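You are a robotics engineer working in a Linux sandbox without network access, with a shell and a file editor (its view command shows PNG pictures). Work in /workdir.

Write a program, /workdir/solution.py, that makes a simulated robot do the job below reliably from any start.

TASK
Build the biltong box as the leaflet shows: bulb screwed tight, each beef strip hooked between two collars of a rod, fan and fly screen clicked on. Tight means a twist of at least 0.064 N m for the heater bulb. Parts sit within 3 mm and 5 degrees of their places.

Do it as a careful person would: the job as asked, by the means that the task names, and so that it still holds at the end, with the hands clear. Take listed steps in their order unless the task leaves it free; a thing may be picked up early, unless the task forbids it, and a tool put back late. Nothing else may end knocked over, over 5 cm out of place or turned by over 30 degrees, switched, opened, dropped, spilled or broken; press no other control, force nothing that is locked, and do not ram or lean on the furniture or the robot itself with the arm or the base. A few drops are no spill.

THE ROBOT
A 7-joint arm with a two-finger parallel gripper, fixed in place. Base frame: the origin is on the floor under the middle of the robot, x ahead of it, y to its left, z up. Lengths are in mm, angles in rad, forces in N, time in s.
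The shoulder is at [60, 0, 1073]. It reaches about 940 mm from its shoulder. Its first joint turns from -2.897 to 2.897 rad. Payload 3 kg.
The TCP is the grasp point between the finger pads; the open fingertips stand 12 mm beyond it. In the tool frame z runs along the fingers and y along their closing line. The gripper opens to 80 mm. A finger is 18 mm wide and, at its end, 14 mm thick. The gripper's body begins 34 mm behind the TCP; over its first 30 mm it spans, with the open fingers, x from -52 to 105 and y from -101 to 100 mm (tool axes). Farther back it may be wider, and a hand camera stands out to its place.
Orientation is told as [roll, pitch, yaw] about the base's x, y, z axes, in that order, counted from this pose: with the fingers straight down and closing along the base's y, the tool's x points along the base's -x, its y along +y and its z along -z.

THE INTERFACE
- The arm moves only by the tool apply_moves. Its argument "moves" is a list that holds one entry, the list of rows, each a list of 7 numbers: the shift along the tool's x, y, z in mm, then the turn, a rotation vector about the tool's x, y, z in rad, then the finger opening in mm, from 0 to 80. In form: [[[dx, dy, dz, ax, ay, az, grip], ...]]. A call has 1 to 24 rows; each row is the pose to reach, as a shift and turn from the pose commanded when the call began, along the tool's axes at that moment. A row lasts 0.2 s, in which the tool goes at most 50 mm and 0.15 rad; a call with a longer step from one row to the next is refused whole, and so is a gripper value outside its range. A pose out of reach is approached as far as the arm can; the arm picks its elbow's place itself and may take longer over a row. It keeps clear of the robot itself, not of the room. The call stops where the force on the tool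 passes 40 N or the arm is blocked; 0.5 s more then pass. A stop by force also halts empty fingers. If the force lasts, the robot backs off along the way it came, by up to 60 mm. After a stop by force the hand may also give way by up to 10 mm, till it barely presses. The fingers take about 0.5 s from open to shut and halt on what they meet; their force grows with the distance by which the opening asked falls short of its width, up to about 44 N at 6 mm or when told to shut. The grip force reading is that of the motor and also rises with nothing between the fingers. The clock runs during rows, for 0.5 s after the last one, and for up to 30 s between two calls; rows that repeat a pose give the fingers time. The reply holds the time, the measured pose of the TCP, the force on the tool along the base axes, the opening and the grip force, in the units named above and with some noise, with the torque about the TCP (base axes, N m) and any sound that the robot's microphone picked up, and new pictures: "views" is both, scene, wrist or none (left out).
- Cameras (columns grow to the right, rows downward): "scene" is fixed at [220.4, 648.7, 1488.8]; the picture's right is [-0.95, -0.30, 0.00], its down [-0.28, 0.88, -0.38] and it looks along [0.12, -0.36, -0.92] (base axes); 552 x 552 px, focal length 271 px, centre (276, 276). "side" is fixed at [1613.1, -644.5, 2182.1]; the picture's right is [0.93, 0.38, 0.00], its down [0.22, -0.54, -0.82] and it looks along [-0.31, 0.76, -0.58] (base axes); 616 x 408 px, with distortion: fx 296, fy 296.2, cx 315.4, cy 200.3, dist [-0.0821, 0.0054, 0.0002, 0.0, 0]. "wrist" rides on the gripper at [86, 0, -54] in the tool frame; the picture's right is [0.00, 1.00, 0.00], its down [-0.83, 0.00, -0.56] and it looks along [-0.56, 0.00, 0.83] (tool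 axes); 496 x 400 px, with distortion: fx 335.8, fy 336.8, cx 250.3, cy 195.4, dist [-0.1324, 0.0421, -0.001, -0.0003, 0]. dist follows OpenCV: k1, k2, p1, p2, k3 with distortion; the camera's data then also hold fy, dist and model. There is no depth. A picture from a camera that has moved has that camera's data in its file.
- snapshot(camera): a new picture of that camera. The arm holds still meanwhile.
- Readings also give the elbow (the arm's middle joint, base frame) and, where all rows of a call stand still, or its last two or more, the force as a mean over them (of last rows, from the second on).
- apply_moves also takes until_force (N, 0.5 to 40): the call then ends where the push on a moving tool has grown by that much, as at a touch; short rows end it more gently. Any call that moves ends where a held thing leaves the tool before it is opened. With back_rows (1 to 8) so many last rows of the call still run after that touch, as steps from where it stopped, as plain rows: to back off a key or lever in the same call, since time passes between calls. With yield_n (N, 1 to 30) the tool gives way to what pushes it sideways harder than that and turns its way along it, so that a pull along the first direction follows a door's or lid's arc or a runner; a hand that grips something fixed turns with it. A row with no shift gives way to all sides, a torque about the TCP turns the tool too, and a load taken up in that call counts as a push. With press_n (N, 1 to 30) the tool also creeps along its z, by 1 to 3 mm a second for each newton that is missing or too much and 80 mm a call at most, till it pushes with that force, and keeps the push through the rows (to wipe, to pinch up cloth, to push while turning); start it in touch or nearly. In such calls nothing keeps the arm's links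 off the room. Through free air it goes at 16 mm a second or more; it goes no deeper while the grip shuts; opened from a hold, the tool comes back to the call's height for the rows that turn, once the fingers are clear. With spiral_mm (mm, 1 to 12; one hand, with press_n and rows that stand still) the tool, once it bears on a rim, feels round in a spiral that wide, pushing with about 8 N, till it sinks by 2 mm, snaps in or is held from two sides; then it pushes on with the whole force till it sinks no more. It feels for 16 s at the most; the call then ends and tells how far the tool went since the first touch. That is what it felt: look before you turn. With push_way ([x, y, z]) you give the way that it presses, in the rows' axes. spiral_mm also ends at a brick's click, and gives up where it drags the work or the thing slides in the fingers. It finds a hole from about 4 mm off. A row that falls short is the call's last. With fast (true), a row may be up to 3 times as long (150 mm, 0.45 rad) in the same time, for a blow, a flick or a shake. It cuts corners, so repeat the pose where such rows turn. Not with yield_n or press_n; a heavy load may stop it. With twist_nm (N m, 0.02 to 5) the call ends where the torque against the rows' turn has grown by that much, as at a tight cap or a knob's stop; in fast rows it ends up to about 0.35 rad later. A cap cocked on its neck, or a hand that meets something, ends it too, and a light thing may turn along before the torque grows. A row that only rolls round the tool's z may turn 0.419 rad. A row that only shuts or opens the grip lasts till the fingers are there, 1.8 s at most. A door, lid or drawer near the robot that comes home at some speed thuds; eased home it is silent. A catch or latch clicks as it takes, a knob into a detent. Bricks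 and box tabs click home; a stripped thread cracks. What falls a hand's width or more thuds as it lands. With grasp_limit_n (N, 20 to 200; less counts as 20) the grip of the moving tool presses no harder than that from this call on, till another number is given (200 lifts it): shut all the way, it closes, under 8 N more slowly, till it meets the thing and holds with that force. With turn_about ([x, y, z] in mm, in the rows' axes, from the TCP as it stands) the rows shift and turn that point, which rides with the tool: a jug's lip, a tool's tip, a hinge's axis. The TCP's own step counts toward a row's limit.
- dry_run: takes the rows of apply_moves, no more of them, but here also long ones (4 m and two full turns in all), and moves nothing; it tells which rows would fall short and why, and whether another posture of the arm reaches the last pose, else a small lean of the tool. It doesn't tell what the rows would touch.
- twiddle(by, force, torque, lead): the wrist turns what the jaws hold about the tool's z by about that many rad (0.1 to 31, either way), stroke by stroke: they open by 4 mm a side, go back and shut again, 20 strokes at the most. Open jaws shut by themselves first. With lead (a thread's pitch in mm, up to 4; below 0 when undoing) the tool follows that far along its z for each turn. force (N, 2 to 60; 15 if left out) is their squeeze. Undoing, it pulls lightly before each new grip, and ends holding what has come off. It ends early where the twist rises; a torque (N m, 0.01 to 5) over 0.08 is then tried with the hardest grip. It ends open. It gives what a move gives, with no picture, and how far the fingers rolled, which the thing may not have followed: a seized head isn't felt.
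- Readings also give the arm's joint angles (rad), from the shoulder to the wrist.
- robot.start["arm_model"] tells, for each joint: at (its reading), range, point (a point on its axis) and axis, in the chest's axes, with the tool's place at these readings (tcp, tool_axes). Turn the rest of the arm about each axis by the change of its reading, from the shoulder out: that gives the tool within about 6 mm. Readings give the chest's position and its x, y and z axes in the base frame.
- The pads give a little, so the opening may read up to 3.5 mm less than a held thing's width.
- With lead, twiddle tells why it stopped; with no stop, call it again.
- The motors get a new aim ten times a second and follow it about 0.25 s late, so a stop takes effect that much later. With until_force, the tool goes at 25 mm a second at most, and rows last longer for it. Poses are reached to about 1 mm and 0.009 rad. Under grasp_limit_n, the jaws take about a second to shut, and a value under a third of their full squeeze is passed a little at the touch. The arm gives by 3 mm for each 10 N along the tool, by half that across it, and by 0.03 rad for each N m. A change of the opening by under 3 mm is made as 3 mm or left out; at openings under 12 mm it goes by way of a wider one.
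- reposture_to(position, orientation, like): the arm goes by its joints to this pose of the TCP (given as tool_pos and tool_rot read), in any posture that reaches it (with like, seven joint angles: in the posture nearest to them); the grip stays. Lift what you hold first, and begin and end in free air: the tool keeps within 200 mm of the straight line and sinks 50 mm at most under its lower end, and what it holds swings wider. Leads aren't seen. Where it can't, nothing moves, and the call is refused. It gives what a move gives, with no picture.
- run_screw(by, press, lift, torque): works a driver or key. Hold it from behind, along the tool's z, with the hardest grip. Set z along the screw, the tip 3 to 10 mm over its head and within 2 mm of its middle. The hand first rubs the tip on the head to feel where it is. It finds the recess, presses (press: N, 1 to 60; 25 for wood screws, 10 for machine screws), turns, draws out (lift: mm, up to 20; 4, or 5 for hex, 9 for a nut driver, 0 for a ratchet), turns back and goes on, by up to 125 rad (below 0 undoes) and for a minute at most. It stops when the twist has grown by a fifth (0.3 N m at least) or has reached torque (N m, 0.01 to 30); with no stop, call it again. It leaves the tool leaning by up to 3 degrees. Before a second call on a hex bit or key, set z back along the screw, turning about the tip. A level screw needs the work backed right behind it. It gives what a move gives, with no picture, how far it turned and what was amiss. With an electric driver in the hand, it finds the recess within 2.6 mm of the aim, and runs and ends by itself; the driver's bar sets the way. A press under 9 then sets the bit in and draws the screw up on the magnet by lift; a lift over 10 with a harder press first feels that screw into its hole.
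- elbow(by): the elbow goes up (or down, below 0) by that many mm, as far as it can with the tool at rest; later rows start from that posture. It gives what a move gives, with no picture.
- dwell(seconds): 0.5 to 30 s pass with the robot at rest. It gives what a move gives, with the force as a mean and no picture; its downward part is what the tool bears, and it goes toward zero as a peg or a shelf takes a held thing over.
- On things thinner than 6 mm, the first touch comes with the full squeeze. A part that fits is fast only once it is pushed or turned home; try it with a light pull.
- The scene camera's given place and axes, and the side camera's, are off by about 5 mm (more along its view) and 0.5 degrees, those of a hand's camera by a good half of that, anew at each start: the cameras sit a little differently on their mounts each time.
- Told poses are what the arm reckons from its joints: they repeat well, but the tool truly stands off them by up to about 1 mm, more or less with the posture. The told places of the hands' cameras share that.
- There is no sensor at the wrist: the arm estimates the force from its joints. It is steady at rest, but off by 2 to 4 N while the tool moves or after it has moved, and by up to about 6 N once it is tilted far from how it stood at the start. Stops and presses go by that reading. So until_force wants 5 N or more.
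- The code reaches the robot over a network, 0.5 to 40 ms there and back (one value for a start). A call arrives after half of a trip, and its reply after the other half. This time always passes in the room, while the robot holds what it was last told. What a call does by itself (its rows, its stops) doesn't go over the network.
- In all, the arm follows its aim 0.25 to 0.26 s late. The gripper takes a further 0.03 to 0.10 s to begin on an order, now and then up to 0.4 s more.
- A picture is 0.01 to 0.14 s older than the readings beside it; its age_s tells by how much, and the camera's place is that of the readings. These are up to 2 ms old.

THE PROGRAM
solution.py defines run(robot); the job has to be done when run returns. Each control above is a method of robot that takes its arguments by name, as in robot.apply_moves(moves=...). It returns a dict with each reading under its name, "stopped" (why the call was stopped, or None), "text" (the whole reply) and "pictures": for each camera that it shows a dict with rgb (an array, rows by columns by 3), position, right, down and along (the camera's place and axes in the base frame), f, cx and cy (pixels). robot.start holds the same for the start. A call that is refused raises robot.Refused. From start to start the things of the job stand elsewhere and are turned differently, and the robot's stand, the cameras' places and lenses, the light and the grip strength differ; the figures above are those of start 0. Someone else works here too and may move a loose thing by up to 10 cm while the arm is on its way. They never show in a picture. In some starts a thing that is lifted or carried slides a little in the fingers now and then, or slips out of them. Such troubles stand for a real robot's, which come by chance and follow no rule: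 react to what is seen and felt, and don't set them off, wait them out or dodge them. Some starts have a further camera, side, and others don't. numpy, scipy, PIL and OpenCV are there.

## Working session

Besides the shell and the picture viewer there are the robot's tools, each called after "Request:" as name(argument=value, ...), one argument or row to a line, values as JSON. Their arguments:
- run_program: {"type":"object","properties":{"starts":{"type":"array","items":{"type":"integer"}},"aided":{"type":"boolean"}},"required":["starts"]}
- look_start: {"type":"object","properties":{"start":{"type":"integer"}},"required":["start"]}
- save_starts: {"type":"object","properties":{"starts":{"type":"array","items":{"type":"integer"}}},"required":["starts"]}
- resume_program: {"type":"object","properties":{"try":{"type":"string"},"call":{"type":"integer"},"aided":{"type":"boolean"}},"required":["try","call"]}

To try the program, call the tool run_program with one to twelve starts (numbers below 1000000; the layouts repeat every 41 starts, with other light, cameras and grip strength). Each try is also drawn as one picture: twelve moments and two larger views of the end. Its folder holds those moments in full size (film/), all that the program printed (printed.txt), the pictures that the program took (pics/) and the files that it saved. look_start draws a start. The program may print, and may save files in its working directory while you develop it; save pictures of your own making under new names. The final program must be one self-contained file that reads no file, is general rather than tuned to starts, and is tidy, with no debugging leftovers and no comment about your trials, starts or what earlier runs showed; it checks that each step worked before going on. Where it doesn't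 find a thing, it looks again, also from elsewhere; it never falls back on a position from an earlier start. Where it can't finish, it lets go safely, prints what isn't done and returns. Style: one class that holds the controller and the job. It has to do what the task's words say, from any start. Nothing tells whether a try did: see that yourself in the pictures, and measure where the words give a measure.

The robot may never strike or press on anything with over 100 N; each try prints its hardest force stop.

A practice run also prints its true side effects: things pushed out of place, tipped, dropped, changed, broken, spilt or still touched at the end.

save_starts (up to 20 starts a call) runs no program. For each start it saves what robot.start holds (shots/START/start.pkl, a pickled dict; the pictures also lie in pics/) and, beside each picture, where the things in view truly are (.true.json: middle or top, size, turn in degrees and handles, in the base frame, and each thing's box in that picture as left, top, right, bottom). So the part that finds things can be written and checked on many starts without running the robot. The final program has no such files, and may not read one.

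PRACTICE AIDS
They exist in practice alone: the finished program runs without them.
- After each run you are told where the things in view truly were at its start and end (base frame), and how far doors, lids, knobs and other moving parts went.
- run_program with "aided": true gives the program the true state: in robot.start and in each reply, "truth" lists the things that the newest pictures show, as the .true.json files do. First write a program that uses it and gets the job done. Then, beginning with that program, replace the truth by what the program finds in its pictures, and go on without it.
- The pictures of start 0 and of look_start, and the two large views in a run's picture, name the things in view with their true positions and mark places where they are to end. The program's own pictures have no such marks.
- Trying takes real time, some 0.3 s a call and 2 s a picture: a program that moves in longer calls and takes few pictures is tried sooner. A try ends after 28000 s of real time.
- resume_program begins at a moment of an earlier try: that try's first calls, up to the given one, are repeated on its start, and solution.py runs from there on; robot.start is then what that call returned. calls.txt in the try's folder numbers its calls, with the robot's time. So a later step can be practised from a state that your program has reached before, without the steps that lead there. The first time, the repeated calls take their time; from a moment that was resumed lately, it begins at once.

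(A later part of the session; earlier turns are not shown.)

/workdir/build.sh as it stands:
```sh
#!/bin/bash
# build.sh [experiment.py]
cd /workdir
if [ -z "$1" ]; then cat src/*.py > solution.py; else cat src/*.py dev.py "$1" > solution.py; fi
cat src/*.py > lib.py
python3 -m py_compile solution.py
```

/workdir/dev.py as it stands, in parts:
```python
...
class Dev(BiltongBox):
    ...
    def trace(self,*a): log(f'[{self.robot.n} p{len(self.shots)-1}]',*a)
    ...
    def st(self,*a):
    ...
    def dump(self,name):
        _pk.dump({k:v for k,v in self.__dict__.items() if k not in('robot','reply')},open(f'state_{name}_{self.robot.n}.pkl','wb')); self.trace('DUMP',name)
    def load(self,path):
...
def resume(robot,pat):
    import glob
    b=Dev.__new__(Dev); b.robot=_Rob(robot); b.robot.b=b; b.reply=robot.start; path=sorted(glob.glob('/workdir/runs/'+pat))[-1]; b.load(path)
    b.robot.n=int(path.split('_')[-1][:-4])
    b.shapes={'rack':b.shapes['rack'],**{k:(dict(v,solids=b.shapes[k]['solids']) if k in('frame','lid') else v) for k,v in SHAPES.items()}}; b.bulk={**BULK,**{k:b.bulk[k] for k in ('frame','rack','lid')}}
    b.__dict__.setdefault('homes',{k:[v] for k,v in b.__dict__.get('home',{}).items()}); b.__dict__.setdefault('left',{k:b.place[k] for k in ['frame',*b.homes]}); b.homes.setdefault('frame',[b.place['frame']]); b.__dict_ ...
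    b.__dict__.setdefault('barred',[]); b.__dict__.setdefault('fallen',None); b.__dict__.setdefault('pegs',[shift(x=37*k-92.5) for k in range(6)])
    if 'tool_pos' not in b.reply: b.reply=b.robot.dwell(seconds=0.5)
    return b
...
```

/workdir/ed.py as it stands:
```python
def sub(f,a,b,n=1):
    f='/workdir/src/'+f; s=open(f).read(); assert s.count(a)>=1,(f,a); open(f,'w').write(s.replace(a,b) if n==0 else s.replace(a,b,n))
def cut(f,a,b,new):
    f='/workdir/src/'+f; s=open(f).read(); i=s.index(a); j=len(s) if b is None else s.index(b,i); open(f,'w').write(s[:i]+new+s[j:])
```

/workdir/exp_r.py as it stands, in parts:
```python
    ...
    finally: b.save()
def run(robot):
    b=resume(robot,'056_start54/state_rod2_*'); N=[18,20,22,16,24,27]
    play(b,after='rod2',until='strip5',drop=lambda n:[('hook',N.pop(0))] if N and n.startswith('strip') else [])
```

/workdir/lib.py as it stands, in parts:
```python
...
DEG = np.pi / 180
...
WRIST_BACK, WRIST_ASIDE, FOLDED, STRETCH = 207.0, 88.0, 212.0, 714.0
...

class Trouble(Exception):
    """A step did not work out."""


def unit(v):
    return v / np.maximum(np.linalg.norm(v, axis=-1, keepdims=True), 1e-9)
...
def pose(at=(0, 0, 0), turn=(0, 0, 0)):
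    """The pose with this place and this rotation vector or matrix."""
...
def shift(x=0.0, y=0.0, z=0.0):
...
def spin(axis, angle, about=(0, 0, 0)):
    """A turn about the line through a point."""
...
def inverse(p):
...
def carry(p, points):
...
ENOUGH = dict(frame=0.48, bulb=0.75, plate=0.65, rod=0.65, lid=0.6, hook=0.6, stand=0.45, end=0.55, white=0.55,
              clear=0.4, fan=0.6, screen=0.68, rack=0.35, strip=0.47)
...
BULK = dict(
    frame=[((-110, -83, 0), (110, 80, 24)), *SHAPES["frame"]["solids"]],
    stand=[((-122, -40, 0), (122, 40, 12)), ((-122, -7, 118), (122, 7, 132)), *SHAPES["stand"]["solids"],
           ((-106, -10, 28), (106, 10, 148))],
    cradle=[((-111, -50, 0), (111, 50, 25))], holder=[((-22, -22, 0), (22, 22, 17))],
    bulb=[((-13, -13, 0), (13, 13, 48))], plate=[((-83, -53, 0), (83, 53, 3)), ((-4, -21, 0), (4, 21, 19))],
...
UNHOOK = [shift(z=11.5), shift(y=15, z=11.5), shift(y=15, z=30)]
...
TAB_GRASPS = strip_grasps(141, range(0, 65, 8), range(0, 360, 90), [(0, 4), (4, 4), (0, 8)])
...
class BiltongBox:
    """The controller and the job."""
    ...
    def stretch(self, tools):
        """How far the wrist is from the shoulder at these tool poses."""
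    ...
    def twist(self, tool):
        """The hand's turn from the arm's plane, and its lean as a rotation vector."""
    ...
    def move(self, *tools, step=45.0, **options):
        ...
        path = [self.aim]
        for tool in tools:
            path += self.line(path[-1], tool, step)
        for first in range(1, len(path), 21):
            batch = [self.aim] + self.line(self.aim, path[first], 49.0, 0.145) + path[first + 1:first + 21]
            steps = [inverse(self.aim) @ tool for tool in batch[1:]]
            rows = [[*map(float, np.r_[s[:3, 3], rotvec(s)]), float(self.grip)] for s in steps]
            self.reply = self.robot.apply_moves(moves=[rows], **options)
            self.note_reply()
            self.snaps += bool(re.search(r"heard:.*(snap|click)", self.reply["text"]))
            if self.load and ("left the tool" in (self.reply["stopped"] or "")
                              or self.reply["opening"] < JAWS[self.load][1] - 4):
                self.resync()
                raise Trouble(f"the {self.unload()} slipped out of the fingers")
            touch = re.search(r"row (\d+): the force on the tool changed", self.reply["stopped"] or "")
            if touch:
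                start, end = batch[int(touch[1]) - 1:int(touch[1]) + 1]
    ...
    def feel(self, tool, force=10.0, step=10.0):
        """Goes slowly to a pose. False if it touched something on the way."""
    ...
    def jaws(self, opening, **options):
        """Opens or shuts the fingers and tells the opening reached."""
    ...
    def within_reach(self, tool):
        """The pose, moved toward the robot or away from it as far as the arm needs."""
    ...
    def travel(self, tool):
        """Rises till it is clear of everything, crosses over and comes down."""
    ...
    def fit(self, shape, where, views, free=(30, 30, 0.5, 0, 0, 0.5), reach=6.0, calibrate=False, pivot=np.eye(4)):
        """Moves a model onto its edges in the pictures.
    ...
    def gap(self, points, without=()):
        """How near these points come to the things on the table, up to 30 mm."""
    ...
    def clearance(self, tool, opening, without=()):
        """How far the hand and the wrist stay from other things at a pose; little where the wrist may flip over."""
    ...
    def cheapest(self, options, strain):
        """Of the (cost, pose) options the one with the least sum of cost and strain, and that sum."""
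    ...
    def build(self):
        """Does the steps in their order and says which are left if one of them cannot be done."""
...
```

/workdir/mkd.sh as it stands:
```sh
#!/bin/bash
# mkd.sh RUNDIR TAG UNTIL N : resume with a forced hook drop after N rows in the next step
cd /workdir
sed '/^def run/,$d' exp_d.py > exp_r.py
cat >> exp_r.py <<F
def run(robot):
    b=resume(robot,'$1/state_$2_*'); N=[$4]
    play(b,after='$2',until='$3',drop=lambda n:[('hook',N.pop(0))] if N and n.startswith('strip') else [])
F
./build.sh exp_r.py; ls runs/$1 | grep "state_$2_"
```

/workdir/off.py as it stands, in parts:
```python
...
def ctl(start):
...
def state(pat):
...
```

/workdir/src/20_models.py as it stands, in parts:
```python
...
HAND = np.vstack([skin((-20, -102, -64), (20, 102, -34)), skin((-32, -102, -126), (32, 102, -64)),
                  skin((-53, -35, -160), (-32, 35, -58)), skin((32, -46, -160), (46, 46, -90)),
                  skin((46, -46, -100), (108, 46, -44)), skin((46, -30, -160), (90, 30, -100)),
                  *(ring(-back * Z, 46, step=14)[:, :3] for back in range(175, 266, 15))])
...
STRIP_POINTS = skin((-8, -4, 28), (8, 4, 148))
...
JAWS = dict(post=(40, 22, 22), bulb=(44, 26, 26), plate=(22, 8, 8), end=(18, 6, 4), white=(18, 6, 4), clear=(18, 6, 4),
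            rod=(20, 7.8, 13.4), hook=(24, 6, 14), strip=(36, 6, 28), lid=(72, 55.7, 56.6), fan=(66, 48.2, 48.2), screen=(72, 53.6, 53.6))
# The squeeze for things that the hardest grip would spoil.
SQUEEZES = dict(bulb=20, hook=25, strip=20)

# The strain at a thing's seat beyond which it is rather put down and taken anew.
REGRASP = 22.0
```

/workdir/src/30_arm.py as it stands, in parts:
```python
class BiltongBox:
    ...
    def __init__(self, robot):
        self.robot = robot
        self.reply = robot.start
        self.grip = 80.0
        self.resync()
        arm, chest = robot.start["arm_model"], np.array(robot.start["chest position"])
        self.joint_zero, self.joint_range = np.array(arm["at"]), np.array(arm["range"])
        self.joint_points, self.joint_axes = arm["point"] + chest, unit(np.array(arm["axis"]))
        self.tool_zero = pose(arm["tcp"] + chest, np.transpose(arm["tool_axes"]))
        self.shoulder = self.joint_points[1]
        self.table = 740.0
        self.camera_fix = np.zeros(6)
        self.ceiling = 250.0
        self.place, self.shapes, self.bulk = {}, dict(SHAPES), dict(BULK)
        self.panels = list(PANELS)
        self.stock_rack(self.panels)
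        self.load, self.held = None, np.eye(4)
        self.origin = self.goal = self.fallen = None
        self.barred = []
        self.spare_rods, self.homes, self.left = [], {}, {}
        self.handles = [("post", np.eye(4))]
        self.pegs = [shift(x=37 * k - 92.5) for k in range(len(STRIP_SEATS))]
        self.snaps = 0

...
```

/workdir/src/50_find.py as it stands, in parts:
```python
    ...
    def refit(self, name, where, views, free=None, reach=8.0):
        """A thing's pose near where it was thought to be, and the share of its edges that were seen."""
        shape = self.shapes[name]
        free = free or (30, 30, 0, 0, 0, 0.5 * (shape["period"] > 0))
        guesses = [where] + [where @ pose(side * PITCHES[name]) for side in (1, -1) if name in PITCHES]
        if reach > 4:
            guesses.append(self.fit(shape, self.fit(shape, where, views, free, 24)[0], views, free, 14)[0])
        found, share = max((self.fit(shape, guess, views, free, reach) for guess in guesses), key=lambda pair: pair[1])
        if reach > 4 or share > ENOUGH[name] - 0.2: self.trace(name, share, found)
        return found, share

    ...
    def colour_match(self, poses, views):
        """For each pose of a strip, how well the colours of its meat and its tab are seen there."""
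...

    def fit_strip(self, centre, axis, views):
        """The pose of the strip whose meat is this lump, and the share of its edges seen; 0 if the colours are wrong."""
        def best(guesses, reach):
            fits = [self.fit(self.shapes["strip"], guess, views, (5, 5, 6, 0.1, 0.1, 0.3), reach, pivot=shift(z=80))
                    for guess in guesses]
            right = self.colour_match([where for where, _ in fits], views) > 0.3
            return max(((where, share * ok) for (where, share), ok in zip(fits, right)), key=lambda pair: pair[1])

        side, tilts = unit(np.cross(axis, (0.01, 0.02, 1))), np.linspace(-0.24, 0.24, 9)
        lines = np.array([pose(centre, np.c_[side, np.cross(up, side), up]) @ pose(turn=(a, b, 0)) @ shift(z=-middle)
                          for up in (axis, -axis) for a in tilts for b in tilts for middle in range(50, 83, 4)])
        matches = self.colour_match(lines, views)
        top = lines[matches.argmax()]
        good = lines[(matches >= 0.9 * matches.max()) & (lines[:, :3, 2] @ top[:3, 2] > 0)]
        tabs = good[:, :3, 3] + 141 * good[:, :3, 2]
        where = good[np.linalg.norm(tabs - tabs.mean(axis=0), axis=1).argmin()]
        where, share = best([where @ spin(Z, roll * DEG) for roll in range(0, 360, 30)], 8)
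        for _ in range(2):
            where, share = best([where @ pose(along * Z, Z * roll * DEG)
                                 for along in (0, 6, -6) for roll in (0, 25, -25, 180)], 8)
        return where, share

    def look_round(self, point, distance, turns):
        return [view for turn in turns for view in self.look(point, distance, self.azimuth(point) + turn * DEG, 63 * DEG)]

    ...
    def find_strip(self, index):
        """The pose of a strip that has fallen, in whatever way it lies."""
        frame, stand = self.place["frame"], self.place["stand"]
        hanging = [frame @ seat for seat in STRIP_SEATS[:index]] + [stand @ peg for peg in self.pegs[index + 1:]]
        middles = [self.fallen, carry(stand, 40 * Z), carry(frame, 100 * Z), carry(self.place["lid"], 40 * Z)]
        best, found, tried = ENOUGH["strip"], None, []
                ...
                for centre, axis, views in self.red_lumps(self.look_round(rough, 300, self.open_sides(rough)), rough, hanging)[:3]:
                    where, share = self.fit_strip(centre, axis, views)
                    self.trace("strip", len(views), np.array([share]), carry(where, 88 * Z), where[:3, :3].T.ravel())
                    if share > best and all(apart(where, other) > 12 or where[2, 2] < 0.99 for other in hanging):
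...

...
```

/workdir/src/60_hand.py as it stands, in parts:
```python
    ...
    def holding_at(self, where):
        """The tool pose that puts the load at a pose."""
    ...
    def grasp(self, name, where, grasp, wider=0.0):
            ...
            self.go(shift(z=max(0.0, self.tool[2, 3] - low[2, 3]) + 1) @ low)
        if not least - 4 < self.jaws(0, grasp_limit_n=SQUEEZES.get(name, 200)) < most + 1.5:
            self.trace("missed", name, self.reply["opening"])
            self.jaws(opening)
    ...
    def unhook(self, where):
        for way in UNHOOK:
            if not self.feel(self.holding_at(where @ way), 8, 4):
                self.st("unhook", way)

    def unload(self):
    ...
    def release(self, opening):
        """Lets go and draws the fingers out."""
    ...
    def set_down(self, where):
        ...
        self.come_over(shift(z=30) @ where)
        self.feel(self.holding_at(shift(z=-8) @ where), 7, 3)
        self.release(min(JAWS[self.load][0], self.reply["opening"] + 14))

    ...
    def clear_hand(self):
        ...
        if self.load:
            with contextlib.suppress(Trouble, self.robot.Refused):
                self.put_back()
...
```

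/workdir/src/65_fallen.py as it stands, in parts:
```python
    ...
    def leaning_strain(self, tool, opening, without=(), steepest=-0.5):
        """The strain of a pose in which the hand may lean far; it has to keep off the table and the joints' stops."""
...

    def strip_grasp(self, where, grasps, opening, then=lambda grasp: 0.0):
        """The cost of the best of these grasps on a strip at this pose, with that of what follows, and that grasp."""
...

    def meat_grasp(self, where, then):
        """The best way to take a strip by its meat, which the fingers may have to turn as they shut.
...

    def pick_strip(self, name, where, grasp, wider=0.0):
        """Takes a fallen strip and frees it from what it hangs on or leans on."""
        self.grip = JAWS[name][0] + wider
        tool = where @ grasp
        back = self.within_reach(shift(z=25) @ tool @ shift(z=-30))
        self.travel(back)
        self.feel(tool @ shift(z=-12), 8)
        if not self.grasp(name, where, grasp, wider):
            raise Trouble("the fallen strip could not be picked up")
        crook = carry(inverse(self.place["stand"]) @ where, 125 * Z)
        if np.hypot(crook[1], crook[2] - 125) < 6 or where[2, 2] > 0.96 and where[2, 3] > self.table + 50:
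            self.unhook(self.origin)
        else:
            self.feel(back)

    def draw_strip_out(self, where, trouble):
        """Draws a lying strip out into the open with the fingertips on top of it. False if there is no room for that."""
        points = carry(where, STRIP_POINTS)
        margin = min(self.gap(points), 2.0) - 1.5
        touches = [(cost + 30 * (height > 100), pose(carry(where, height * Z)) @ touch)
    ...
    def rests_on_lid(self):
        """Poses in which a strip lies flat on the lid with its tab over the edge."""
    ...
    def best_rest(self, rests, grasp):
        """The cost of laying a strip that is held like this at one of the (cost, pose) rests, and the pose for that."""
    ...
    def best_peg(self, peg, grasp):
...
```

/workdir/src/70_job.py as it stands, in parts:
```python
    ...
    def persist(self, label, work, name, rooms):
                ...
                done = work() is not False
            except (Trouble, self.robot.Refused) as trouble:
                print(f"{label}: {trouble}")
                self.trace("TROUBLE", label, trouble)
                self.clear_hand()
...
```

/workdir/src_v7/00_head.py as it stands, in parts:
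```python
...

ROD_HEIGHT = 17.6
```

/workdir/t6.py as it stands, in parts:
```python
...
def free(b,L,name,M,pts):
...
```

```bash
cd /workdir; cp -r src src_v8; cat > /tmp/p1.py <<'E'
import sys; sys.path.insert(0,'/workdir')
from ed import *
sub('60_hand.py','''        if not least - 4 < self.jaws(0, grasp_limit_n=SQUEEZES.get(name, 200)) < most + 1.5:
''','''        shut = THIN_TAB if name == "hook" and abs(grasp[0, 1]) > 0.7 else 0.0
        if not max(least - 4, shut + 0.6) < self.jaws(shut, grasp_limit_n=SQUEEZES.get(name, 200)) < most + 1.5:
''')
sub('20_models.py','''SQUEEZES = dict(bulb=20, hook=25, strip=20)
''','''SQUEEZES = dict(bulb=20, hook=25, strip=20)

# The opening that holds a hook's tab by its faces, where it is too thin for the squeeze to be limited.
THIN_TAB = 3.6
''')
sub('60_hand.py','''        self.feel(self.holding_at(shift(z=-8) @ where), 7, 3)
''','''        self.feel(self.holding_at(shift(z=-8) @ where), 7, 2)
''')
cut('65_fallen.py','    def strip_grasp(','    def meat_grasp(','''    def clear_of_bar(self, where, tool):
        """The pose of a tool that holds a strip, drawn aside till the strip is no longer under the stand's bar."""
        stand = self.place["stand"]
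        x, y, z = carry(inverse(stand) @ where, STRIP_POINTS).T
        across = y[(abs(x) < 130) & (z < 118)]
        if not np.any(abs(across) < 14):
            return tool
        side = np.copysign(1.0, carry(inverse(stand) @ tool, -WRIST_BACK * Z)[1])
        return pose(side * (20 - np.min(side * across)) * stand[:3, 1] + 6 * Z) @ tool

    def picking_strain(self, where, tool, opening):
        """The strain of taking a strip with the tool at this pose; inf if the way out and up is not free."""
        strain = self.leaning_strain(tool, opening, ("strip",))
        if strain == np.inf:
            return strain
        out = self.clear_of_bar(where, tool)
        if any(self.gap(carry(shift(z=rise) @ out, HAND), ("strip",)) < 1 for rise in (35, 70, 105)):
            return np.inf
        return strain if out is tool else max(strain, self.leaning_strain(out, opening, ("strip",)))

    def strip_grasp(self, where, grasps, opening, then=lambda grasp: 0.0):
        """The cost of the best of these grasps on a strip at this pose, with that of what follows, and that grasp."""
        self.place["strip"] = where
        costs = [cost + self.picking_strain(where, where @ grasp, opening) if cost < np.inf else cost
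                 for cost, grasp in grasps]
        del self.place["strip"]
        return self.cheapest(zip(costs, (grasp for _, grasp in grasps)), then)

''')
cut('65_fallen.py','    def pick_strip(','    def draw_strip_out(','''    def pick_strip(self, name, where, grasp, wider=0.0):
        """Takes a fallen strip and frees it from what it hangs on, leans on or lies under."""
        self.grip = JAWS[name][0] + wider
        tool = where @ grasp
        out = self.clear_of_bar(where, tool)
        back, far = (self.within_reach(shift(z=25) @ start @ shift(z=-30)) for start in (tool, out))
        self.travel(far)
        if not (self.feel(back, 8) and self.feel(tool @ shift(z=-12), 8) and self.grasp(name, where, grasp, wider)):
            self.feel(back)
            self.feel(far)
            raise Trouble("the fallen strip could not be picked up")
        crook = carry(inverse(self.place["stand"]) @ where, 125 * Z)
        if np.hypot(crook[1], crook[2] - 125) < 6 or where[2, 2] > 0.96 and where[2, 3] > self.table + 50:
            self.unhook(self.origin)
        elif not (self.feel(out @ inverse(tool) @ self.aim) and self.feel(far)):
            self.release(JAWS[name][0])
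            raise Trouble("the fallen strip is caught on something")

''')
cut('50_find.py','    def fit_strip(','    def look_round(','''    def fit_strip(self, centre, up, views):
        """The pose of a strip whose meat is this lump, and the share of its edges seen; 0 if the colours are wrong."""
        def best(guesses):
            fits = [self.fit(self.shapes["strip"], guess, views, (5, 5, 6, 0.1, 0.1, 0.3), 8, pivot=shift(z=80))
                    for guess in guesses]
            right = self.colour_match([where for where, _ in fits], views) > 0.3
            return max(((where, share * ok) for (where, share), ok in zip(fits, right)), key=lambda pair: pair[1])

        side, tilts = unit(np.cross(up, (0.01, 0.02, 1))), np.linspace(-0.24, 0.24, 9)
        lines = np.array([pose(centre, np.c_[side, np.cross(up, side), up]) @ pose(turn=(a, b, 0)) @ shift(z=-middle)
                          for a in tilts for b in tilts for middle in range(50, 83, 4)])
        matches = self.colour_match(lines, views)
        good = lines[matches >= 0.9 * matches.max()]
        tabs = good[:, :3, 3] + 141 * good[:, :3, 2]
        where = good[np.linalg.norm(tabs - tabs.mean(axis=0), axis=1).argmin()]
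        if matches.max() < 0.25:
            return where, 0.0
        where, share = best([where @ spin(Z, roll * DEG) for roll in range(0, 360, 30)])
        for _ in range(2):
            where, share = best([where @ pose(along * Z, Z * roll * DEG)
                                 for along in (0, 6, -6) for roll in (0, 25, -25, 180)])
        return where, share

''')
sub('50_find.py','''                    where, share = self.fit_strip(centre, axis, views)
''','''                    where, share = max((self.fit_strip(centre, up, views) for up in (axis, -axis)), key=lambda fit: fit[1])
''')
E
python3 /tmp/p1.py; ./build.sh; cat t46.py | head -40; cat off.py; grep -n "NOTE drop" runs/058_start54/log.txt runs/057_start55/log.txt
```

```text
from off import *
import time
C=pickle.load(open('cases.pkl','rb'))
s=state('055_start54/state_rod2*'); s.bulk["stand"] = BULK["stand"][:-1] + [carry(peg, box) for peg in s.pegs[1:] for box in BULK["hook"]]
for at,R in (((474.52,-203.66,749.25),(-0.35,0.94,0.06,-0.09,0.03,-1.,-0.93,-0.35,0.07)),((570.53,-203.21,748.43),(-0.31,0.95,-0.,-0.07,-0.02,-1.,-0.95,-0.31,0.08))):
    R=Rotation.from_matrix(np.reshape(R,(3,3)).T).as_matrix(); C.append(('54',54,0,s.place,s.bulk,pose(at,R)@shift(z=-88)))
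for run,n,index,place,bulk,w in C:
    b=ctl(n); b.place=dict(place); b.bulk=bulk; b.place.pop('hook',None)
    print(run, b.rests_on_lid()[0][2,:3])
    peg = shift(x=max(37 * index - 110, -84))
    tab_grasps = [(cost + b.best_peg(peg, grasp)[0], grasp) for cost, grasp in TAB_GRASPS]
    by_tab = partial(b.strip_grasp, grasps=tab_grasps, opening=JAWS["hook"][0])
    costs = [by_tab(rest)[0] for rest in b.rests_on_lid()]
    print('  rests',np.round(costs)); t=time.time()
    c,tw,g,wider=b.meat_grasp(w,lambda grasp: b.best_rest(zip(costs, b.rests_on_lid()), grasp)[0])
    print('   ',round(c,1),wider,None if g is None else (g[:3,3],'tilt',round(np.degrees(np.arccos(-(tw@g)[2,2])))),round(time.time()-t,1))
from lib import *
import pickle,glob
from mont import mont
from truth import truth
from scipy.optimize import minimize
np.set_printoptions(precision=2,suppress=True,linewidth=170)
def fmt(p): return f"{p[:3,3].round(2)} yaw {np.degrees(yaw_of(p)):.2f} z {p[:3,2].round(4).tolist()}"
class R: pass
def ctl(start):
    r=R(); r.start=pickle.load(open(f'/workdir/shots/{start%41 if start%41<20 else 0}/start.pkl','rb')); return BiltongBox(r)
def openrun(pat):
    d=sorted(glob.glob(f'/workdir/runs/{pat}*'))[0]; st=int(d.split('start')[-1]); b=ctl(st)
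    S=pickle.load(open(d+'/shots.pkl','rb')); V=[b.view_of(s['pic'],s.get('opening',80)) for s in S]
    for v,s in zip(V,S): v['tag']=s['tag']; v['shot']=s
    if 'fix' in S[-1]: b.camera_fix=S[-1]['fix']
    return b,V,st
def tp(t): return pose([*t['centre'][:2],740],Z*t['yaw']*DEG)
def draw(b,v,items,scale=2,crop=False):
    im=cv2.resize(v['rgb'].astype(np.uint8),None,fx=scale,fy=scale,interpolation=cv2.INTER_CUBIC); al=[]
    for shape,where in items:
        pts=b.visible_edges(shape,where,v)[0]
        if not len(pts): continue
        m=b.match_edges(shape,where,v,1.5); px=b.project(v,carry(where,pts)); ok=(m['weight']>0)&(np.abs(np.sum(px*m['normal'],1)-m['goal'])<0.9); al.append(px)
        for p,o in zip(px,ok): cv2.circle(im,tuple(np.round(((p+.5)*scale-.5)*16).astype(int)),14,(0,255,0) if o else (255,0,255),-1,cv2.LINE_AA,4)
    if crop and al:
        c=(np.vstack(al).max(0)+np.vstack(al).min(0))/2*scale; x=int(np.clip(c[0]-crop/2,0,im.shape[1]-crop)); y=int(np.clip(c[1]-crop/2,0,im.shape[0]-crop)); im=im[y:y+crop,x:x+crop]
    return im[::-1,::-1].copy()
def dims(b,build,x0,where,views,free=(30,30,0,0,0,.5),span=3.0,rounds=3):
    x=np.array(x0,float)
    def score(x,w,sig):
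        sh=build(*x); t=n=0
        for v in views:
            m=b.match_edges(sh,w,v,2.5)
            if m:
                r=np.sum(b.project(v,carry(w,m['points']))*m['normal'],1)-m['goal']; t+=np.sum(m['weight']*np.exp(-.5*(r/sig)**2)); n+=len(r)
        return t/max(n,1)
    for k in range(rounds):
        where,q=b.fit(build(*x),where,views,free,4)
        for i in range(len(x)):
            g=np.linspace(-1,1,13)*span/2.5**k; sc=[score(x+d*np.eye(len(x))[i],where,1.0) for d in g]; x[i]+=g[np.argmax(sc)]
    where,q=b.fit(build(*x),where,views,free,3)
    return x,where,q
def state(pat):
    p=sorted(glob.glob('/workdir/runs/'+pat))[-1]; st=int(p.split('start')[-1].split('/')[0]); b=ctl(st); b.__dict__.update(pickle.load(open(p,'rb'))); return b
runs/058_start54/log.txt:1:[357 p-1] NOTE drop [('hook', 18)]
runs/058_start54/log.txt:52:[528 p33] NOTE drop [('hook', 20)]
runs/058_start54/log.txt:91:[643 p56] NOTE drop [('hook', 22)]
runs/058_start54/log.txt:132:[759 p79] NOTE drop [('hook', 16)]
runs/058_start54/log.txt:172:[873 p102] NOTE drop [('hook', 24)]
runs/058_start54/log.txt:221:[1044 p136] NOTE drop [('hook', 27)]
runs/057_start55/log.txt:1:[747 p-1] NOTE drop [('hook', 17)]
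runs/057_start55/log.txt:73:[1009 p57] NOTE drop [('hook', 26)]
runs/057_start55/log.txt:114:[1133 p81] NOTE drop [('hook', 14)]
```

```bash
cd /workdir; cat > /tmp/p2.py <<'E'
import sys; sys.path.insert(0,'/workdir')
from ed import *
sub('65_fallen.py','''        if not (self.feel(back, 8) and self.feel(tool @ shift(z=-12), 8) and self.grasp(name, where, grasp, wider)):
''','''        if out is not tool:
            self.feel(back, 8)
        self.feel(tool @ shift(z=-12), 8)
        if not self.grasp(name, where, grasp, wider):
''')
E
python3 /tmp/p2.py; ./build.sh; cat > t49.py <<'E'
from off import *
import time
C=pickle.load(open('cases.pkl','rb'))
s=state('057_start55/state_strip4*'); s.bulk["stand"] = BULK["stand"][:-1]
for at,R in (((657.01,-338.29,753.64),(1.,-0.01,-0.02,-0.02,-0.11,-0.99,0.01,0.99,-0.11)),((609.18,-388.23,763.18),(0.,0.05,1.,0.98,-0.22,0.01,0.22,0.97,-0.05))):
    R=Rotation.from_matrix(np.reshape(R,(3,3)).T).as_matrix(); C.append(('55',55,5,s.place,s.bulk,pose(at,R)@shift(z=-88)))
for run,n,index,place,bulk,w in C:
    b=ctl(n); b.place=dict(place); b.bulk=bulk; b.place.pop('hook',None)
    peg = shift(x=max(37 * index - 110, -84))
    tab_grasps = [(cost + b.best_peg(peg, grasp)[0], grasp) for cost, grasp in TAB_GRASPS]
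    by_tab = partial(b.strip_grasp, grasps=tab_grasps, opening=JAWS["hook"][0])
    costs = [by_tab(rest)[0] for rest in b.rests_on_lid()]; t=time.time()
    c,tw,g,wider=b.meat_grasp(w,lambda grasp: b.best_rest(zip(costs, b.rests_on_lid()), grasp)[0])
    print(run,'tab',round(by_tab(w)[0]),) if by_tab(w)[0]<np.inf else None
    print(run,round(c,1),wider,None if g is None else (g[:3,3],'tilt',round(np.degrees(np.arccos(-(tw@g)[2,2]))),(b.clear_of_bar(tw,tw@g)-tw@g)[:3,3]),round(time.time()-t,1))
E
python3 t49.py; ./mkd.sh 058_start54 strip2 strip5 16,24,27
```

```text
050_start46 174.9 0.0 (array([ 4.98, -2.88, 71.56]), 'tilt', 39, array([0., 0., 0.])) 0.6
052_start46 169.0 0.0 (array([ 4.98, -2.88, 71.56]), 'tilt', 39, array([0., 0., 0.])) 0.4
050_start18 340.7 0.0 (array([-0.  , -6.93, 92.  ]), 'tilt', 54, array([0., 0., 0.])) 1.1
050_start47 162.6 0.0 (array([ 0.  ,  6.93, 62.  ]), 'tilt', 35, array([0., 0., 0.])) 0.1
050_start47 232.9 13.750000000000002 (array([ 0.,  8., 42.]), 'tilt', 6, array([0., 0., 0.])) 0.3
050_start50 161.1 0.0 (array([-3.  , -1.73, 90.  ]), 'tilt', 28, array([0., 0., 0.])) 0.8
048_start15 339.0 13.750000000000002 (array([ 0.  ,  6.93, 70.  ]), 'tilt', 26, array([0., 0., 0.])) 0.3
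55 inf 0.0 None 0.4
55 inf 0.0 None 0.9
state_strip2_759.pkl
```

```bash
cd /workdir; cat >> t49.py <<'E'
for run,n,index,place,bulk,w in C[-2:]:
    print(place.keys(), fmt(place['stand']), fmt(place['frame']))
    b.place['strip']=w
    for h,G in MEAT_GRASPS.items():
        for c,g in G:
            s0=b.leaning_strain(w@g,36,('strip',))
            if s0<np.inf:
                out=b.clear_of_bar(w,w@g)
                print(h,round(c+s0),(w@g)[:3,2],(out-w@g)[:3,3],[round(b.gap(carry(shift(z=r)@out,HAND),('strip',))) for r in (35,70,105)],round(min(999,b.leaning_strain(out,36,('strip',)))), round(min(999,b.best_rest(zip(costs, b.rests_on_lid()), g)[0])))
E
python3 t49.py | tail -n +10 | head -50
```

```text
dict_keys(['frame', 'holder', 'rack', 'cradle', 'stand', 'lid', 'fan', 'screen']) [ 561.48 -394.72  740.  ] yaw 2.30 z [0.0, 0.0, 1.0] [590.69 -35.63 740.1 ] yaw -0.79 z [0.0, -0.0, 1.0]
88 55 [-0.02 -0.36 -0.93] [-1.12 27.84  6.  ] [30, 30, 30] 999 131
dict_keys(['frame', 'holder', 'rack', 'cradle', 'stand', 'lid', 'fan', 'screen']) [ 561.48 -394.72  740.  ] yaw 2.30 z [0.0, 0.0, 1.0] [590.69 -35.63 740.1 ] yaw -0.79 z [0.0, -0.0, 1.0]
42 68 [ 0.11  0.44 -0.89] [  3.37 -83.82   6.  ] [30, 30, 30] 999 219
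42 67 [ 0.11  0.44 -0.89] [  3.37 -83.82   6.  ] [30, 30, 30] 999 217
```

```bash
cd /workdir; cat >> t49.py <<'E'
for run,n,index,place,bulk,w in C[-2:]:
    b.place['strip']=w
    for h,G in MEAT_GRASPS.items():
        for c,g in G:
            s0=b.leaning_strain(w@g,36,('strip',))
            if s0<np.inf:
                out=b.clear_of_bar(w,w@g)
                print('X',b.stretch(out),b.stretch(w@g),b.twist(out)[0],b.clearance(out,36,('strip',)),b.clearance(out,36,('strip','stand')),b.clearance(shift(z=30)@out,36,('strip',)))
E
python3 t49.py | grep ^X
```

```text
X 569.5528767358711 582.547411876294 -1.1015681273098004 -1.914474677536964 -1.914474677536964 4.883481902520412
X 722.4982324926766 659.3901933428145 2.115351374897674 -inf -inf -inf
X 723.1333438104135 659.8306883958745 2.117459799730992 -inf -inf -inf
```

```bash
cd /workdir; cat > /tmp/p3.py <<'E'
import sys; sys.path.insert(0,'/workdir')
from ed import *
cut('65_fallen.py','        across = y[','    def picking_strain','''        below = (abs(x) < 130) & (z < 118)
        under = below & (abs(y) < 14)
        if not under.any():
            return tool
        side = np.copysign(1.0, carry(inverse(stand) @ tool, -WRIST_BACK * Z)[1])
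        aside, rise = side * (17 - np.min(side * y[below])), np.clip(90 - z[under].max(), 6, 36)
        return pose(aside * stand[:3, 1] + rise * Z) @ tool

''')
sub('65_fallen.py','''        back, far = (self.within_reach(shift(z=25) @ start @ shift(z=-30)) for start in (tool, out))
''','''        back, far = (self.within_reach(shift(z=25) @ start @ shift(z=-30)) for start in (tool, out))
''')
E
python3 /tmp/p3.py; ./build.sh; python3 t49.py | head -9;  ./mkd.sh 058_start54 strip2 strip5 16,24,27
```

```text
050_start46 174.9 0.0 (array([ 4.98, -2.88, 71.56]), 'tilt', 39, array([0., 0., 0.])) 0.6
052_start46 169.0 0.0 (array([ 4.98, -2.88, 71.56]), 'tilt', 39, array([0., 0., 0.])) 0.4
050_start18 340.7 0.0 (array([-0.  , -6.93, 92.  ]), 'tilt', 54, array([0., 0., 0.])) 1.1
050_start47 162.6 0.0 (array([ 0.  ,  6.93, 62.  ]), 'tilt', 35, array([0., 0., 0.])) 0.1
050_start47 232.9 13.750000000000002 (array([ 0.,  8., 42.]), 'tilt', 6, array([0., 0., 0.])) 0.3
050_start50 161.1 0.0 (array([-3.  , -1.73, 90.  ]), 'tilt', 28, array([0., 0., 0.])) 0.8
048_start15 339.0 13.750000000000002 (array([ 0.  ,  6.93, 70.  ]), 'tilt', 26, array([0., 0., 0.])) 0.3
55 185.7 0.0 (array([-0.  , -7.73, 90.07]), 'tilt', 21, array([-1.  , 24.84, 36.  ])) 0.2
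55 inf 0.0 None 1.0
state_strip2_759.pkl
```

Request:
resume_program(
  try="058_start54",
  call=759,
  aided=true,
)

```text
start 54: the program ran to its end; ended at 2469 s after 465 calls; force stops 1, the hardest at 40 N; side effects: none; picture: runs/062_start54/film.png
truly, at the start (base frame, mm): biltong box frame middle [629.0, 59.0, 852.0], turned -91.0 degrees; drip plate middle [589.0, -137.0, 749.0], turned 174.0 degrees; notched end panel middle [664.0, 303.0, 852.0], turned -73.0 degrees; notched end panel middle [702.0, 315.0, 852.0], turned -73.0 degrees; clear front panel middle [740.0, 326.0, 852.0], turned -73.0 degrees; white back panel middle [778.0, 338.0, 852.0], turned -73.0 degrees; hanging rod middle [367.0, 77.0, 758.0], turned -96.0 degrees; hanging rod middle [403.0, 73.0, 758.0], turned -96.0 degrees; hanging rod middle [439.0, 69.0, 758.0], turned -96.0 degrees; hooked beef strip middle [486.0, -267.0, 828.0], turned -9.0 degrees; hooked beef strip middle [523.0, -273.0, 828.0], turned -9.0 degrees; hooked beef strip middle [559.0, -279.0, 828.0], turned -9.0 degrees; hooked beef strip middle [596.0, -284.0, 828.0], turned -9.0 degrees; hooked beef strip middle [632.0, -290.0, 828.0], turned -9.0 degrees; hooked beef strip middle [669.0, -295.0, 828.0], turned -9.0 degrees; biltong box lid middle [490.0, 340.0, 754.0], turned -89.0 degrees
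truly, at the end (base frame, mm): biltong box frame middle [629.0, 57.0, 852.0], turned -91.0 degrees; drip plate middle [630.0, 57.0, 823.0], turned -91.0 degrees; notched end panel middle [628.0, -42.0, 864.0], turned 179.0 degrees; notched end panel middle [633.0, 156.0, 864.0], turned 179.0 degrees; clear front panel middle [732.0, 323.0, 852.0], turned -73.0 degrees; white back panel middle [699.0, 55.0, 864.0], turned -91.0 degrees; hanging rod middle [667.0, 57.0, 932.0], turned -92.0 degrees; hanging rod middle [630.0, 58.0, 932.0], turned -91.0 degrees; hanging rod middle [595.0, 58.0, 932.0], turned -92.0 degrees; hooked beef strip middle [665.0, 13.0, 895.0], turned 88.0 degrees; hooked beef strip middle [668.0, 99.0, 895.0], turned 88.0 degrees; hooked beef strip middle [629.0, 14.0, 895.0], turned 89.0 degrees; hooked beef strip middle [631.0, 99.0, 895.0], turned 89.0 degrees; hooked beef strip middle [594.0, 15.0, 895.0], turned 88.0 degrees; hooked beef strip middle [596.0, 100.0, 895.0], turned 88.0 degrees; biltong box lid middle [492.0, 341.0, 754.0], turned -88.0 degrees
strip 4: the hook slipped out of the fingers
strip 5: the hook slipped out of the fingers
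strip 6: the hook slipped out of the fingers
```

```bash
cd /workdir; W=1200 ./SS 062; grep -E "took (hook|strip)" runs/062_start54/log.txt | sed -E 's/.*took (h|s)[a-z]+ .* op ([0-9.]+) ([0-9.]+).*/\1\2\/\3/' | tr '\n' ' '; grep -E "HIT|lay |by " runs/062_start54/log.txt | cut -c1-200
```

```text
== 062_start54
  strip3@935 <759 p-1 NOTE drop [('hook', 16)]> c3 g23  <774 p1 SLIP> <775 p1 NOTE None heard: thud | stops so far: 1, the hardest at 40 N> FOUND5v0.78[,607,-203,,753.61]upp15 BYmeat144.2w0.0 g20 LAY109.65 FOUND5v0.83[436,255,765.82]up0.07p26 BYtab94.37 g9 hung1.1 c3 g22 hung-0.2 sits0.74(0,2,0)p33
  strip4@1052  c3 g25  <951 p35 SLIP> FOUND5v0.85[,647,-120,799.71]upp49 BYtab39.09 g9 hung1.8 c3 g21 hung-1.1 sits0.67(-1,1,0)p56
  strip5@1223  c2 g25  <1067 p58 SLIP> FOUND5v0.89[,614,-140,748.12]up0.08p72 BYmeat173.27w0.0 g20 LAY150.8 FOUND5v0.88[437,258,762.68]up-0.01p83 BYtab138.18 g0 hung0.6 c3 g24 hung-0.2 sits0.38(1,-0,-0)p90
h12.6/23.0 s21.8/20.0 h5.0/9.2 h12.6/22.7 h12.5/25.6 h5.2/9.4 h12.6/21.7 h12.5/25.1 s20.9/20.4 h11.8/0.1 h12.6/24.4 [818 p15] by meat 144.2 0.0 [-0. -4. 66.] yaw 90.00 z [0.0, 1.0, -0.0]
[831 p16] lay 109.65 [434.96 258.84 768.  ] [ 0.01 -1.    0.  ]
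[877 p26] by tab 94.37 [ -0.    -5.64 141.49] yaw -90.00 z [0.0, 0.6428, -0.766]
[995 p49] by tab 39.09 [ -0.    -5.64 141.49] yaw 90.00 z [0.0, 0.6428, -0.766]
[1111 p72] by meat 173.27 0.0 [ 0.    3.46 90.  ] yaw 90.00 z [-0.0, -0.866, -0.5]
[1125 p73] lay 150.8 [438.3 258.3 768. ] [ 0.03 -1.    0.  ]
[1165 p83] by tab 138.18 [  0.     5.65 140.7 ] yaw 90.00 z [-0.0, -0.7431, -0.6691]
```

```bash
cd /workdir; cat > /tmp/p4.py <<'E'
import sys; sys.path.insert(0,'/workdir')
from ed import *
sub('60_hand.py','''        shut = THIN_TAB if name == "hook" and abs(grasp[0, 1]) > 0.7 else 0.0
        if not max(least - 4, shut + 0.6) < self.jaws(shut, grasp_limit_n=SQUEEZES.get(name, 200)) < most + 1.5:
''','''        thin = name == "hook" and abs(grasp[0, 1]) > 0.7
        for _ in range(1 + thin):
            width = self.jaws(THIN_TAB * thin, grasp_limit_n=SQUEEZES.get(name, 200))
        if not least - 4 < width < most + 1.5:
''')
sub('20_models.py','THIN_TAB = 3.6','THIN_TAB = 1.4')
E
python3 /tmp/p4.py
cat > mkfinal.py <<'E'
# builds final.py from src without the logging calls
import ast,glob,re
src=''.join(open(f).read() for f in sorted(glob.glob('/workdir/src/*.py')) if '90_tmp' not in f)
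lines=src.split('\n'); tree=ast.parse(src); kill=set()
def islog(n): return isinstance(n,ast.Expr) and isinstance(n.value,ast.Call) and isinstance(n.value.func,ast.Attribute) and n.value.func.attr in('trace','st','note_reply')
for node in ast.walk(tree):
    for field in('body','orelse','finalbody'):
        body=getattr(node,field,None)
        if isinstance(body,list) and body:
            if all(islog(n) for n in body):
                assert isinstance(node,ast.If) and not node.orelse and 'self.' not in ast.unparse(node.test),ast.unparse(node)
                kill|=set(range(node.lineno,node.end_lineno+1))
            for n in body:
                if islog(n): kill|=set(range(n.lineno,n.end_lineno+1))
out='\n'.join(l for k,l in enumerate(lines,1) if k not in kill).rstrip()+'\n\n\ndef run(robot):\n    BiltongBox(robot).build()\n'
out=re.sub(r'\n{4,}','\n\n\n',out); out=re.sub(r'\n{3,}(    \S)',r'\n\n\1',out); out=re.sub(r'([^\n])\n\n(class |def )',r'\1\n\n\n\2',out)
open('/workdir/final.py','w').write(out); compile(out,'final','exec')
print(len(out.split('\n')),'lines'); [print('LONG',k,l.strip()[:70]) for k,l in enumerate(out.split('\n'),1) if len(l)>120]
E
python3 mkfinal.py; python3 -m pyflakes --version; python3 -m flake8 --version; python3 -m pylint --version
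```

```text
Traceback (most recent call last):
  File "/workdir/mkfinal.py", line 11, in <module>
    assert isinstance(node,ast.If) and not node.orelse and 'self.' not in ast.unparse(node.test),ast.unparse(node)
           ^^^^^^^^^^^^^^^^^^^^^^^^^^^^^^^^^^^^^^^^^^^^^^^^^^^^^^^^^^^^^^^^^^^^^^^^^^^^^^^^^^^^^
AssertionError: if not self.feel(self.holding_at(seat @ way), 7, 10 if way is UNHOOK[-1] else 4):
    self.st('hook on', way)
python3.13: No module named pyflakes
python3.13: No module named flake8
python3.13: No module named pylint
```

```bash
cd /workdir; cat > /tmp/p5.py <<'E'
import sys,glob,re; sys.path.insert(0,'/workdir')
from ed import *
sub('60_hand.py','''            if not self.feel(self.holding_at(seat @ way), 7, 10 if way is UNHOOK[-1] else 4):
                self.st("hook on", way)
''','''            self.feel(self.holding_at(seat @ way), 7, 10 if way is UNHOOK[-1] else 4)
''')
sub('60_hand.py','''            if not self.feel(self.holding_at(where @ way), 8, 4):
                self.st("unhook", way)
''','''            self.feel(self.holding_at(where @ way), 8, 4)
''')
sub('00_head.py','''

class Trouble(Exception):
    """A step did not work out."""
''','')
sub('00_head.py','ROD_HEIGHT = 17.6','''# The heights of the table and of a rod's axis in the rod rest.
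TABLE, ROD_HEIGHT = 740.0, 17.6''')
sub('30_arm.py','        self.table = 740.0\n','')
sub('30_arm.py','        self.robot = robot\n','        self.robot = robot\n        self.mishaps = (RuntimeError, ValueError, robot.Refused)\n')
sub('60_hand.py','suppress(Trouble, self.robot.Refused)','suppress(*self.mishaps)',0)
sub('70_job.py','except (Trouble, self.robot.Refused) as trouble:','except self.mishaps as mishap:')
sub('70_job.py','''print(f"{label}: {trouble}")
                self.trace("TROUBLE", label, trouble)''','''print(f"{label}: {mishap}")
                self.trace("TROUBLE", label, mishap)''')
for f in glob.glob('/workdir/src/*.py')+['/workdir/dev.py']:
    s=open(f).read(); s=re.sub(r'\bTrouble\b','RuntimeError',s).replace('self.table','TABLE'); open(f,'w').write(s)
sub('50_find.py','''        if reach > 4 or share > ENOUGH[name] - 0.2: self.trace(name, share, found)
''','''        if reach > 4 and name != "stand":
            self.trace(name, share, found)
''')
E
python3 /tmp/p5.py; sed -i "s/b.__dict__.setdefault('barred',\[\]);/b.mishaps=(RuntimeError,ValueError,robot.Refused); b.__dict__.setdefault('barred',[]);/; s/if k not in('robot','reply')}/if k not in('robot','reply','mishaps')}/" dev.py; sed -i 's/^class R: pass/class R: Refused=KeyboardInterrupt/' off.py; python3 mkfinal.py
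cat > lint.py <<'E'
import ast,collections
s=open('/workdir/final.py').read(); t=ast.parse(s)
loads=collections.Counter([n.id for n in ast.walk(t) if isinstance(n,ast.Name) and isinstance(n.ctx,ast.Load)]+[n.attr for n in ast.walk(t) if isinstance(n,ast.Attribute) and isinstance(n.ctx,ast.Load)])
for n in ast.walk(t):
    if isinstance(n,ast.FunctionDef):
        if not loads[n.name] and n.name not in('run','__init__'): print('unused def',n.name)
        L={x.id for x in ast.walk(n) if isinstance(x,ast.Name) and isinstance(x.ctx,ast.Load)}
        for x in ast.walk(n):
            if isinstance(x,ast.Name) and isinstance(x.ctx,ast.Store) and x.id not in L and x.id!='_': print('unused var',n.name,x.id)
            if isinstance(x,ast.arg) and x.arg not in L and x.arg not in('self','_'): print('unused arg',n.name,x.arg)
        if not ast.get_docstring(n): print('nodoc',n.name,end='; ')
    if isinstance(n,ast.Attribute) and isinstance(n.ctx,ast.Store) and not loads[n.attr]: print('unused attr',n.attr)
for n in t.body:
    if isinstance(n,ast.Assign):
        for x in ast.walk(n):
            if isinstance(x,ast.Name) and isinstance(x.ctx,ast.Store) and not loads[x.id]: print('unused const',x.id)
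    if isinstance(n,(ast.Import,ast.ImportFrom)):
        for a in n.names:
            if not loads[a.asname or a.name]: print('unused import',a.name)
E
python3 lint.py
```

```text
2024 lines
LONG 239 meat = only(block((-11, -3.5, 29), (11, 3.5, 104), -1, 2), lambda x, y
LONG 265 bars = [((-50, y + start, 10), (50, y + end, 41)) for y in (-60, -20, 
LONG 361 """Grasps along a panel's top edge, upright or leaning along it, with 
LONG 391 for offset, lean, roll, yaw in itertools.product((0, 42, -42), range(-
LONG 398 rod=(20, 7.8, 13.4), hook=(24, 6, 14), strip=(36, 6, 28), lid=(72, 55.
LONG 615 if not self.move(*map(self.within_reach, self.line(self.aim, up) + [se
LONG 648 share, held = max((match(self.held @ shift(z=-drop), (1.5, 0.5, 1.5, 0
LONG 915 """A thing's grasps with the strain at its seat added to their costs; 
LONG 942 """How far the wrist comes to where the arm was held up, or low beyond
LONG 1041 if share >= ENOUGH[name] - leeway and not (socket or sunken) and all(a
LONG 1215 return [view for turn in turns for view in self.look(point, distance, 
LONG 1220 return carry(pose(point, Z * (self.azimuth(point) + turn * DEG)), np.o
LONG 1243 for rough, *_ in self.red_lumps(self.look_round(middle, 450, (-80, -25
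LONG 1247 for centre, axis, views in self.red_lumps(self.look_round(rough, 300, 
LONG 1248 where, share = max((self.fit_strip(centre, up, views) for up in (axis,
LONG 1272 self.travel(self.raised(hand(carry(self.place[name], (height + 25 * at
LONG 1403 """The poses that lift the held panel out of the rack, leaning it towa
LONG 1577 """Draws a lying strip out into the open with the fingertips on top of
LONG 1603 """How much nearer than is handy a strip's meat is to the frame, to th
LONG 1899 self.bulk["stand"] = BULK["stand"][:-1] + [carry(peg, box) for peg in 
LONG 1906 where, share = max((self.refit("hook", way, views, free) for way in ei
nodoc unit; nodoc wrap; nodoc shift; nodoc inverse; nodoc carry; nodoc rotvec; nodoc yaw_of; nodoc between; nodoc moved; nodoc mirrored; nodoc only; nodoc top_face; nodoc frame_model; nodoc bulb_model; nodoc plate_model; nodoc rod_model; nodoc lid_model; nodoc hook_model; nodoc is_beef; unused arg strip_model y
nodoc stand_model; nodoc panel_model; unused arg rack_model x
nodoc rack_bulk; nodoc either_way; nodoc round_grasps; nodoc run; nodoc part; nodoc __init__; nodoc tool; nodoc force; nodoc azimuth; nodoc reaches; nodoc line; nodoc go; nodoc view_of; nodoc eye; nodoc sample; nodoc best_grasp; nodoc best_seat; unused var choose cost
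nodoc choose; nodoc polar; nodoc distance; nodoc look_round; nodoc locate_frame; nodoc locate_lid; nodoc hover; nodoc heading; nodoc height_over; nodoc tips_over_table; nodoc lift; nodoc unhook; nodoc best_peg; unused var rehang_strip least
unused arg rehang_strip frame
nodoc set_bulb; unused arg clear_plate frame
nodoc lay_plate; nodoc slide_in_panel; nodoc lay_rod; nodoc hang_strip; nodoc put_on_lid; nodoc set_on_vent; nodoc match; nodoc posed; nodoc misses; nodoc cost; nodoc best; nodoc sight; nodoc panel; nodoc rod; Traceback (most recent call last):
  File "/tmp/p5.py", line 11, in <module>
    sub('00_head.py','''
    ~~~^^^^^^^^^^^^^^^^^
    
    
    class Trouble(Exception):
    ^^^^^^^^^^^^^^^^^^^^^^^^^
        """A step did not work out."""
        ^^^^^^^^^^^^^^^^^^^^^^^^^^^^^^
    ''','')
    ^^^^^^^
  File "/workdir/ed.py", line 2, in sub
    f='/workdir/src/'+f; s=open(f).read(); assert s.count(a)>=1,(f,a); open(f,'w').write(s.replace(a,b) if n==0 else s.replace(a,b,n))
                                                  ^^^^^^^^^^^^^
AssertionError: ('/workdir/src/00_head.py', '\n\nclass Trouble(Exception):\n    """A step did not work out."""\n')
```

```bash
cd /workdir; grep -n "class Trouble" src/*; grep -n "^ROD_HEIGHT" src/*; python3 - <<'E'
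s=open('/tmp/p5.py').read()
i=s.index("sub('60_hand.py','''            if not self.feel(self.holding_at(seat @ way)"); j=s.index("sub('00_head.py','''")
s=s[:i]+s[j:]
s=s.replace("sub('00_head.py','''\n\nclass Trouble","sub('10_geom.py','''\n\nclass Trouble")
open('/tmp/p5.py','w').write(s)
E
python3 /tmp/p5.py; head -12 src/10_geom.py; tail -4 src/00_head.py; python3 mkfinal.py | tail -n +2 | cut -d' ' -f2 | while read n; do sed -n "${n}p" final.py; done
```

```text
src/10_geom.py:2:class Trouble(Exception):
src/00_head.py:33:ROD_HEIGHT = 17.6

class Trouble(Exception):
    """A step did not work out."""


def unit(v):
    return v / np.maximum(np.linalg.norm(v, axis=-1, keepdims=True), 1e-9)


def wrap(angle, period=2 * np.pi):
    return (angle + period / 2) % period - period / 2

TEAL, SLATE = (-1.0, 0.7, 0.3), (-0.5, 0.0, 1.5)

ROD_HEIGHT = 17.6

    meat = only(block((-11, -3.5, 29), (11, 3.5, 104), -1, 2), lambda x, y, z: (abs(z - 66) < 30) | (z < 30) & (abs(x) < 7))
    bars = [((-50, y + start, 10), (50, y + end, 41)) for y in (-60, -20, 20, 60) for start, end in ((-12, -2.6), (2.6, 12))]
    """Grasps along a panel's top edge, upright or leaning along it, with their costs; the best is deep and in the middle."""
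         for offset, lean, roll, yaw in itertools.product((0, 42, -42), range(-24, 25, 12), range(-24, 25, 6), (0, np.pi))
            rod=(20, 7.8, 13.4), hook=(24, 6, 14), strip=(36, 6, 28), lid=(72, 55.7, 56.6), fan=(66, 48.2, 48.2), screen=(72, 53.6, 53.6))
        if not self.move(*map(self.within_reach, self.line(self.aim, up) + [self.raised(p) for p in self.arc(up, over)])):
        share, held = max((match(self.held @ shift(z=-drop), (1.5, 0.5, 1.5, 0, 0.05, 0), 6) for drop in range(-2, 15, 2)),
        """A thing's grasps with the strain at its seat added to their costs; held off its middle, it could tip there."""
        """How far the wrist comes to where the arm was held up, or low beyond the parts, where tall things may stand."""
            if share >= ENOUGH[name] - leeway and not (socket or sunken) and all(apart(where, other) > 20 for other in found):
        return [view for turn in turns for view in self.look(point, distance, self.azimuth(point) + turn * DEG, 63 * DEG)]
            return carry(pose(point, Z * (self.azimuth(point) + turn * DEG)), np.outer(range(30, 300, 6), (-0.45, 0, 0.89)))
            for rough, *_ in self.red_lumps(self.look_round(middle, 450, (-80, -25, 30, 100, 170)), middle, hanging)[:5]:
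                for centre, axis, views in self.red_lumps(self.look_round(rough, 300, self.open_sides(rough)), rough, hanging)[:3]:
                    where, share = max((self.fit_strip(centre, up, views) for up in (axis, -axis)), key=lambda fit: fit[1])
            self.travel(self.raised(hand(carry(self.place[name], (height + 25 * attempt) * Z), heading) @ shift(x=back)))
        """The poses that lift the held panel out of the rack, leaning it toward the robot where the reach needs that."""
        """Draws a lying strip out into the open with the fingertips on top of it. False if there is no room for that."""
        """How much nearer than is handy a strip's meat is to the frame, to the stand and to what lies beyond the parts."""
        self.bulk["stand"] = BULK["stand"][:-1] + [carry(peg, box) for peg in self.pegs[index + 1:] for box in BULK["hook"]]
            where, share = max((self.refit("hook", way, views, free) for way in either_way(where)), key=lambda pair: pair[1])Traceback (most recent call last):
  File "/tmp/p5.py", line 3, in <module>
    sub('10_geom.py','''
    ~~~^^^^^^^^^^^^^^^^^
    
    
    class Trouble(Exception):
    ^^^^^^^^^^^^^^^^^^^^^^^^^
        """A step did not work out."""
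        ^^^^^^^^^^^^^^^^^^^^^^^^^^^^^^
    ''','')
    ^^^^^^^
  File "/workdir/ed.py", line 2, in sub
    f='/workdir/src/'+f; s=open(f).read(); assert s.count(a)>=1,(f,a); open(f,'w').write(s.replace(a,b) if n==0 else s.replace(a,b,n))
                                                  ^^^^^^^^^^^^^
AssertionError: ('/workdir/src/10_geom.py', '\n\nclass Trouble(Exception):\n    """A step did not work out."""\n')
```

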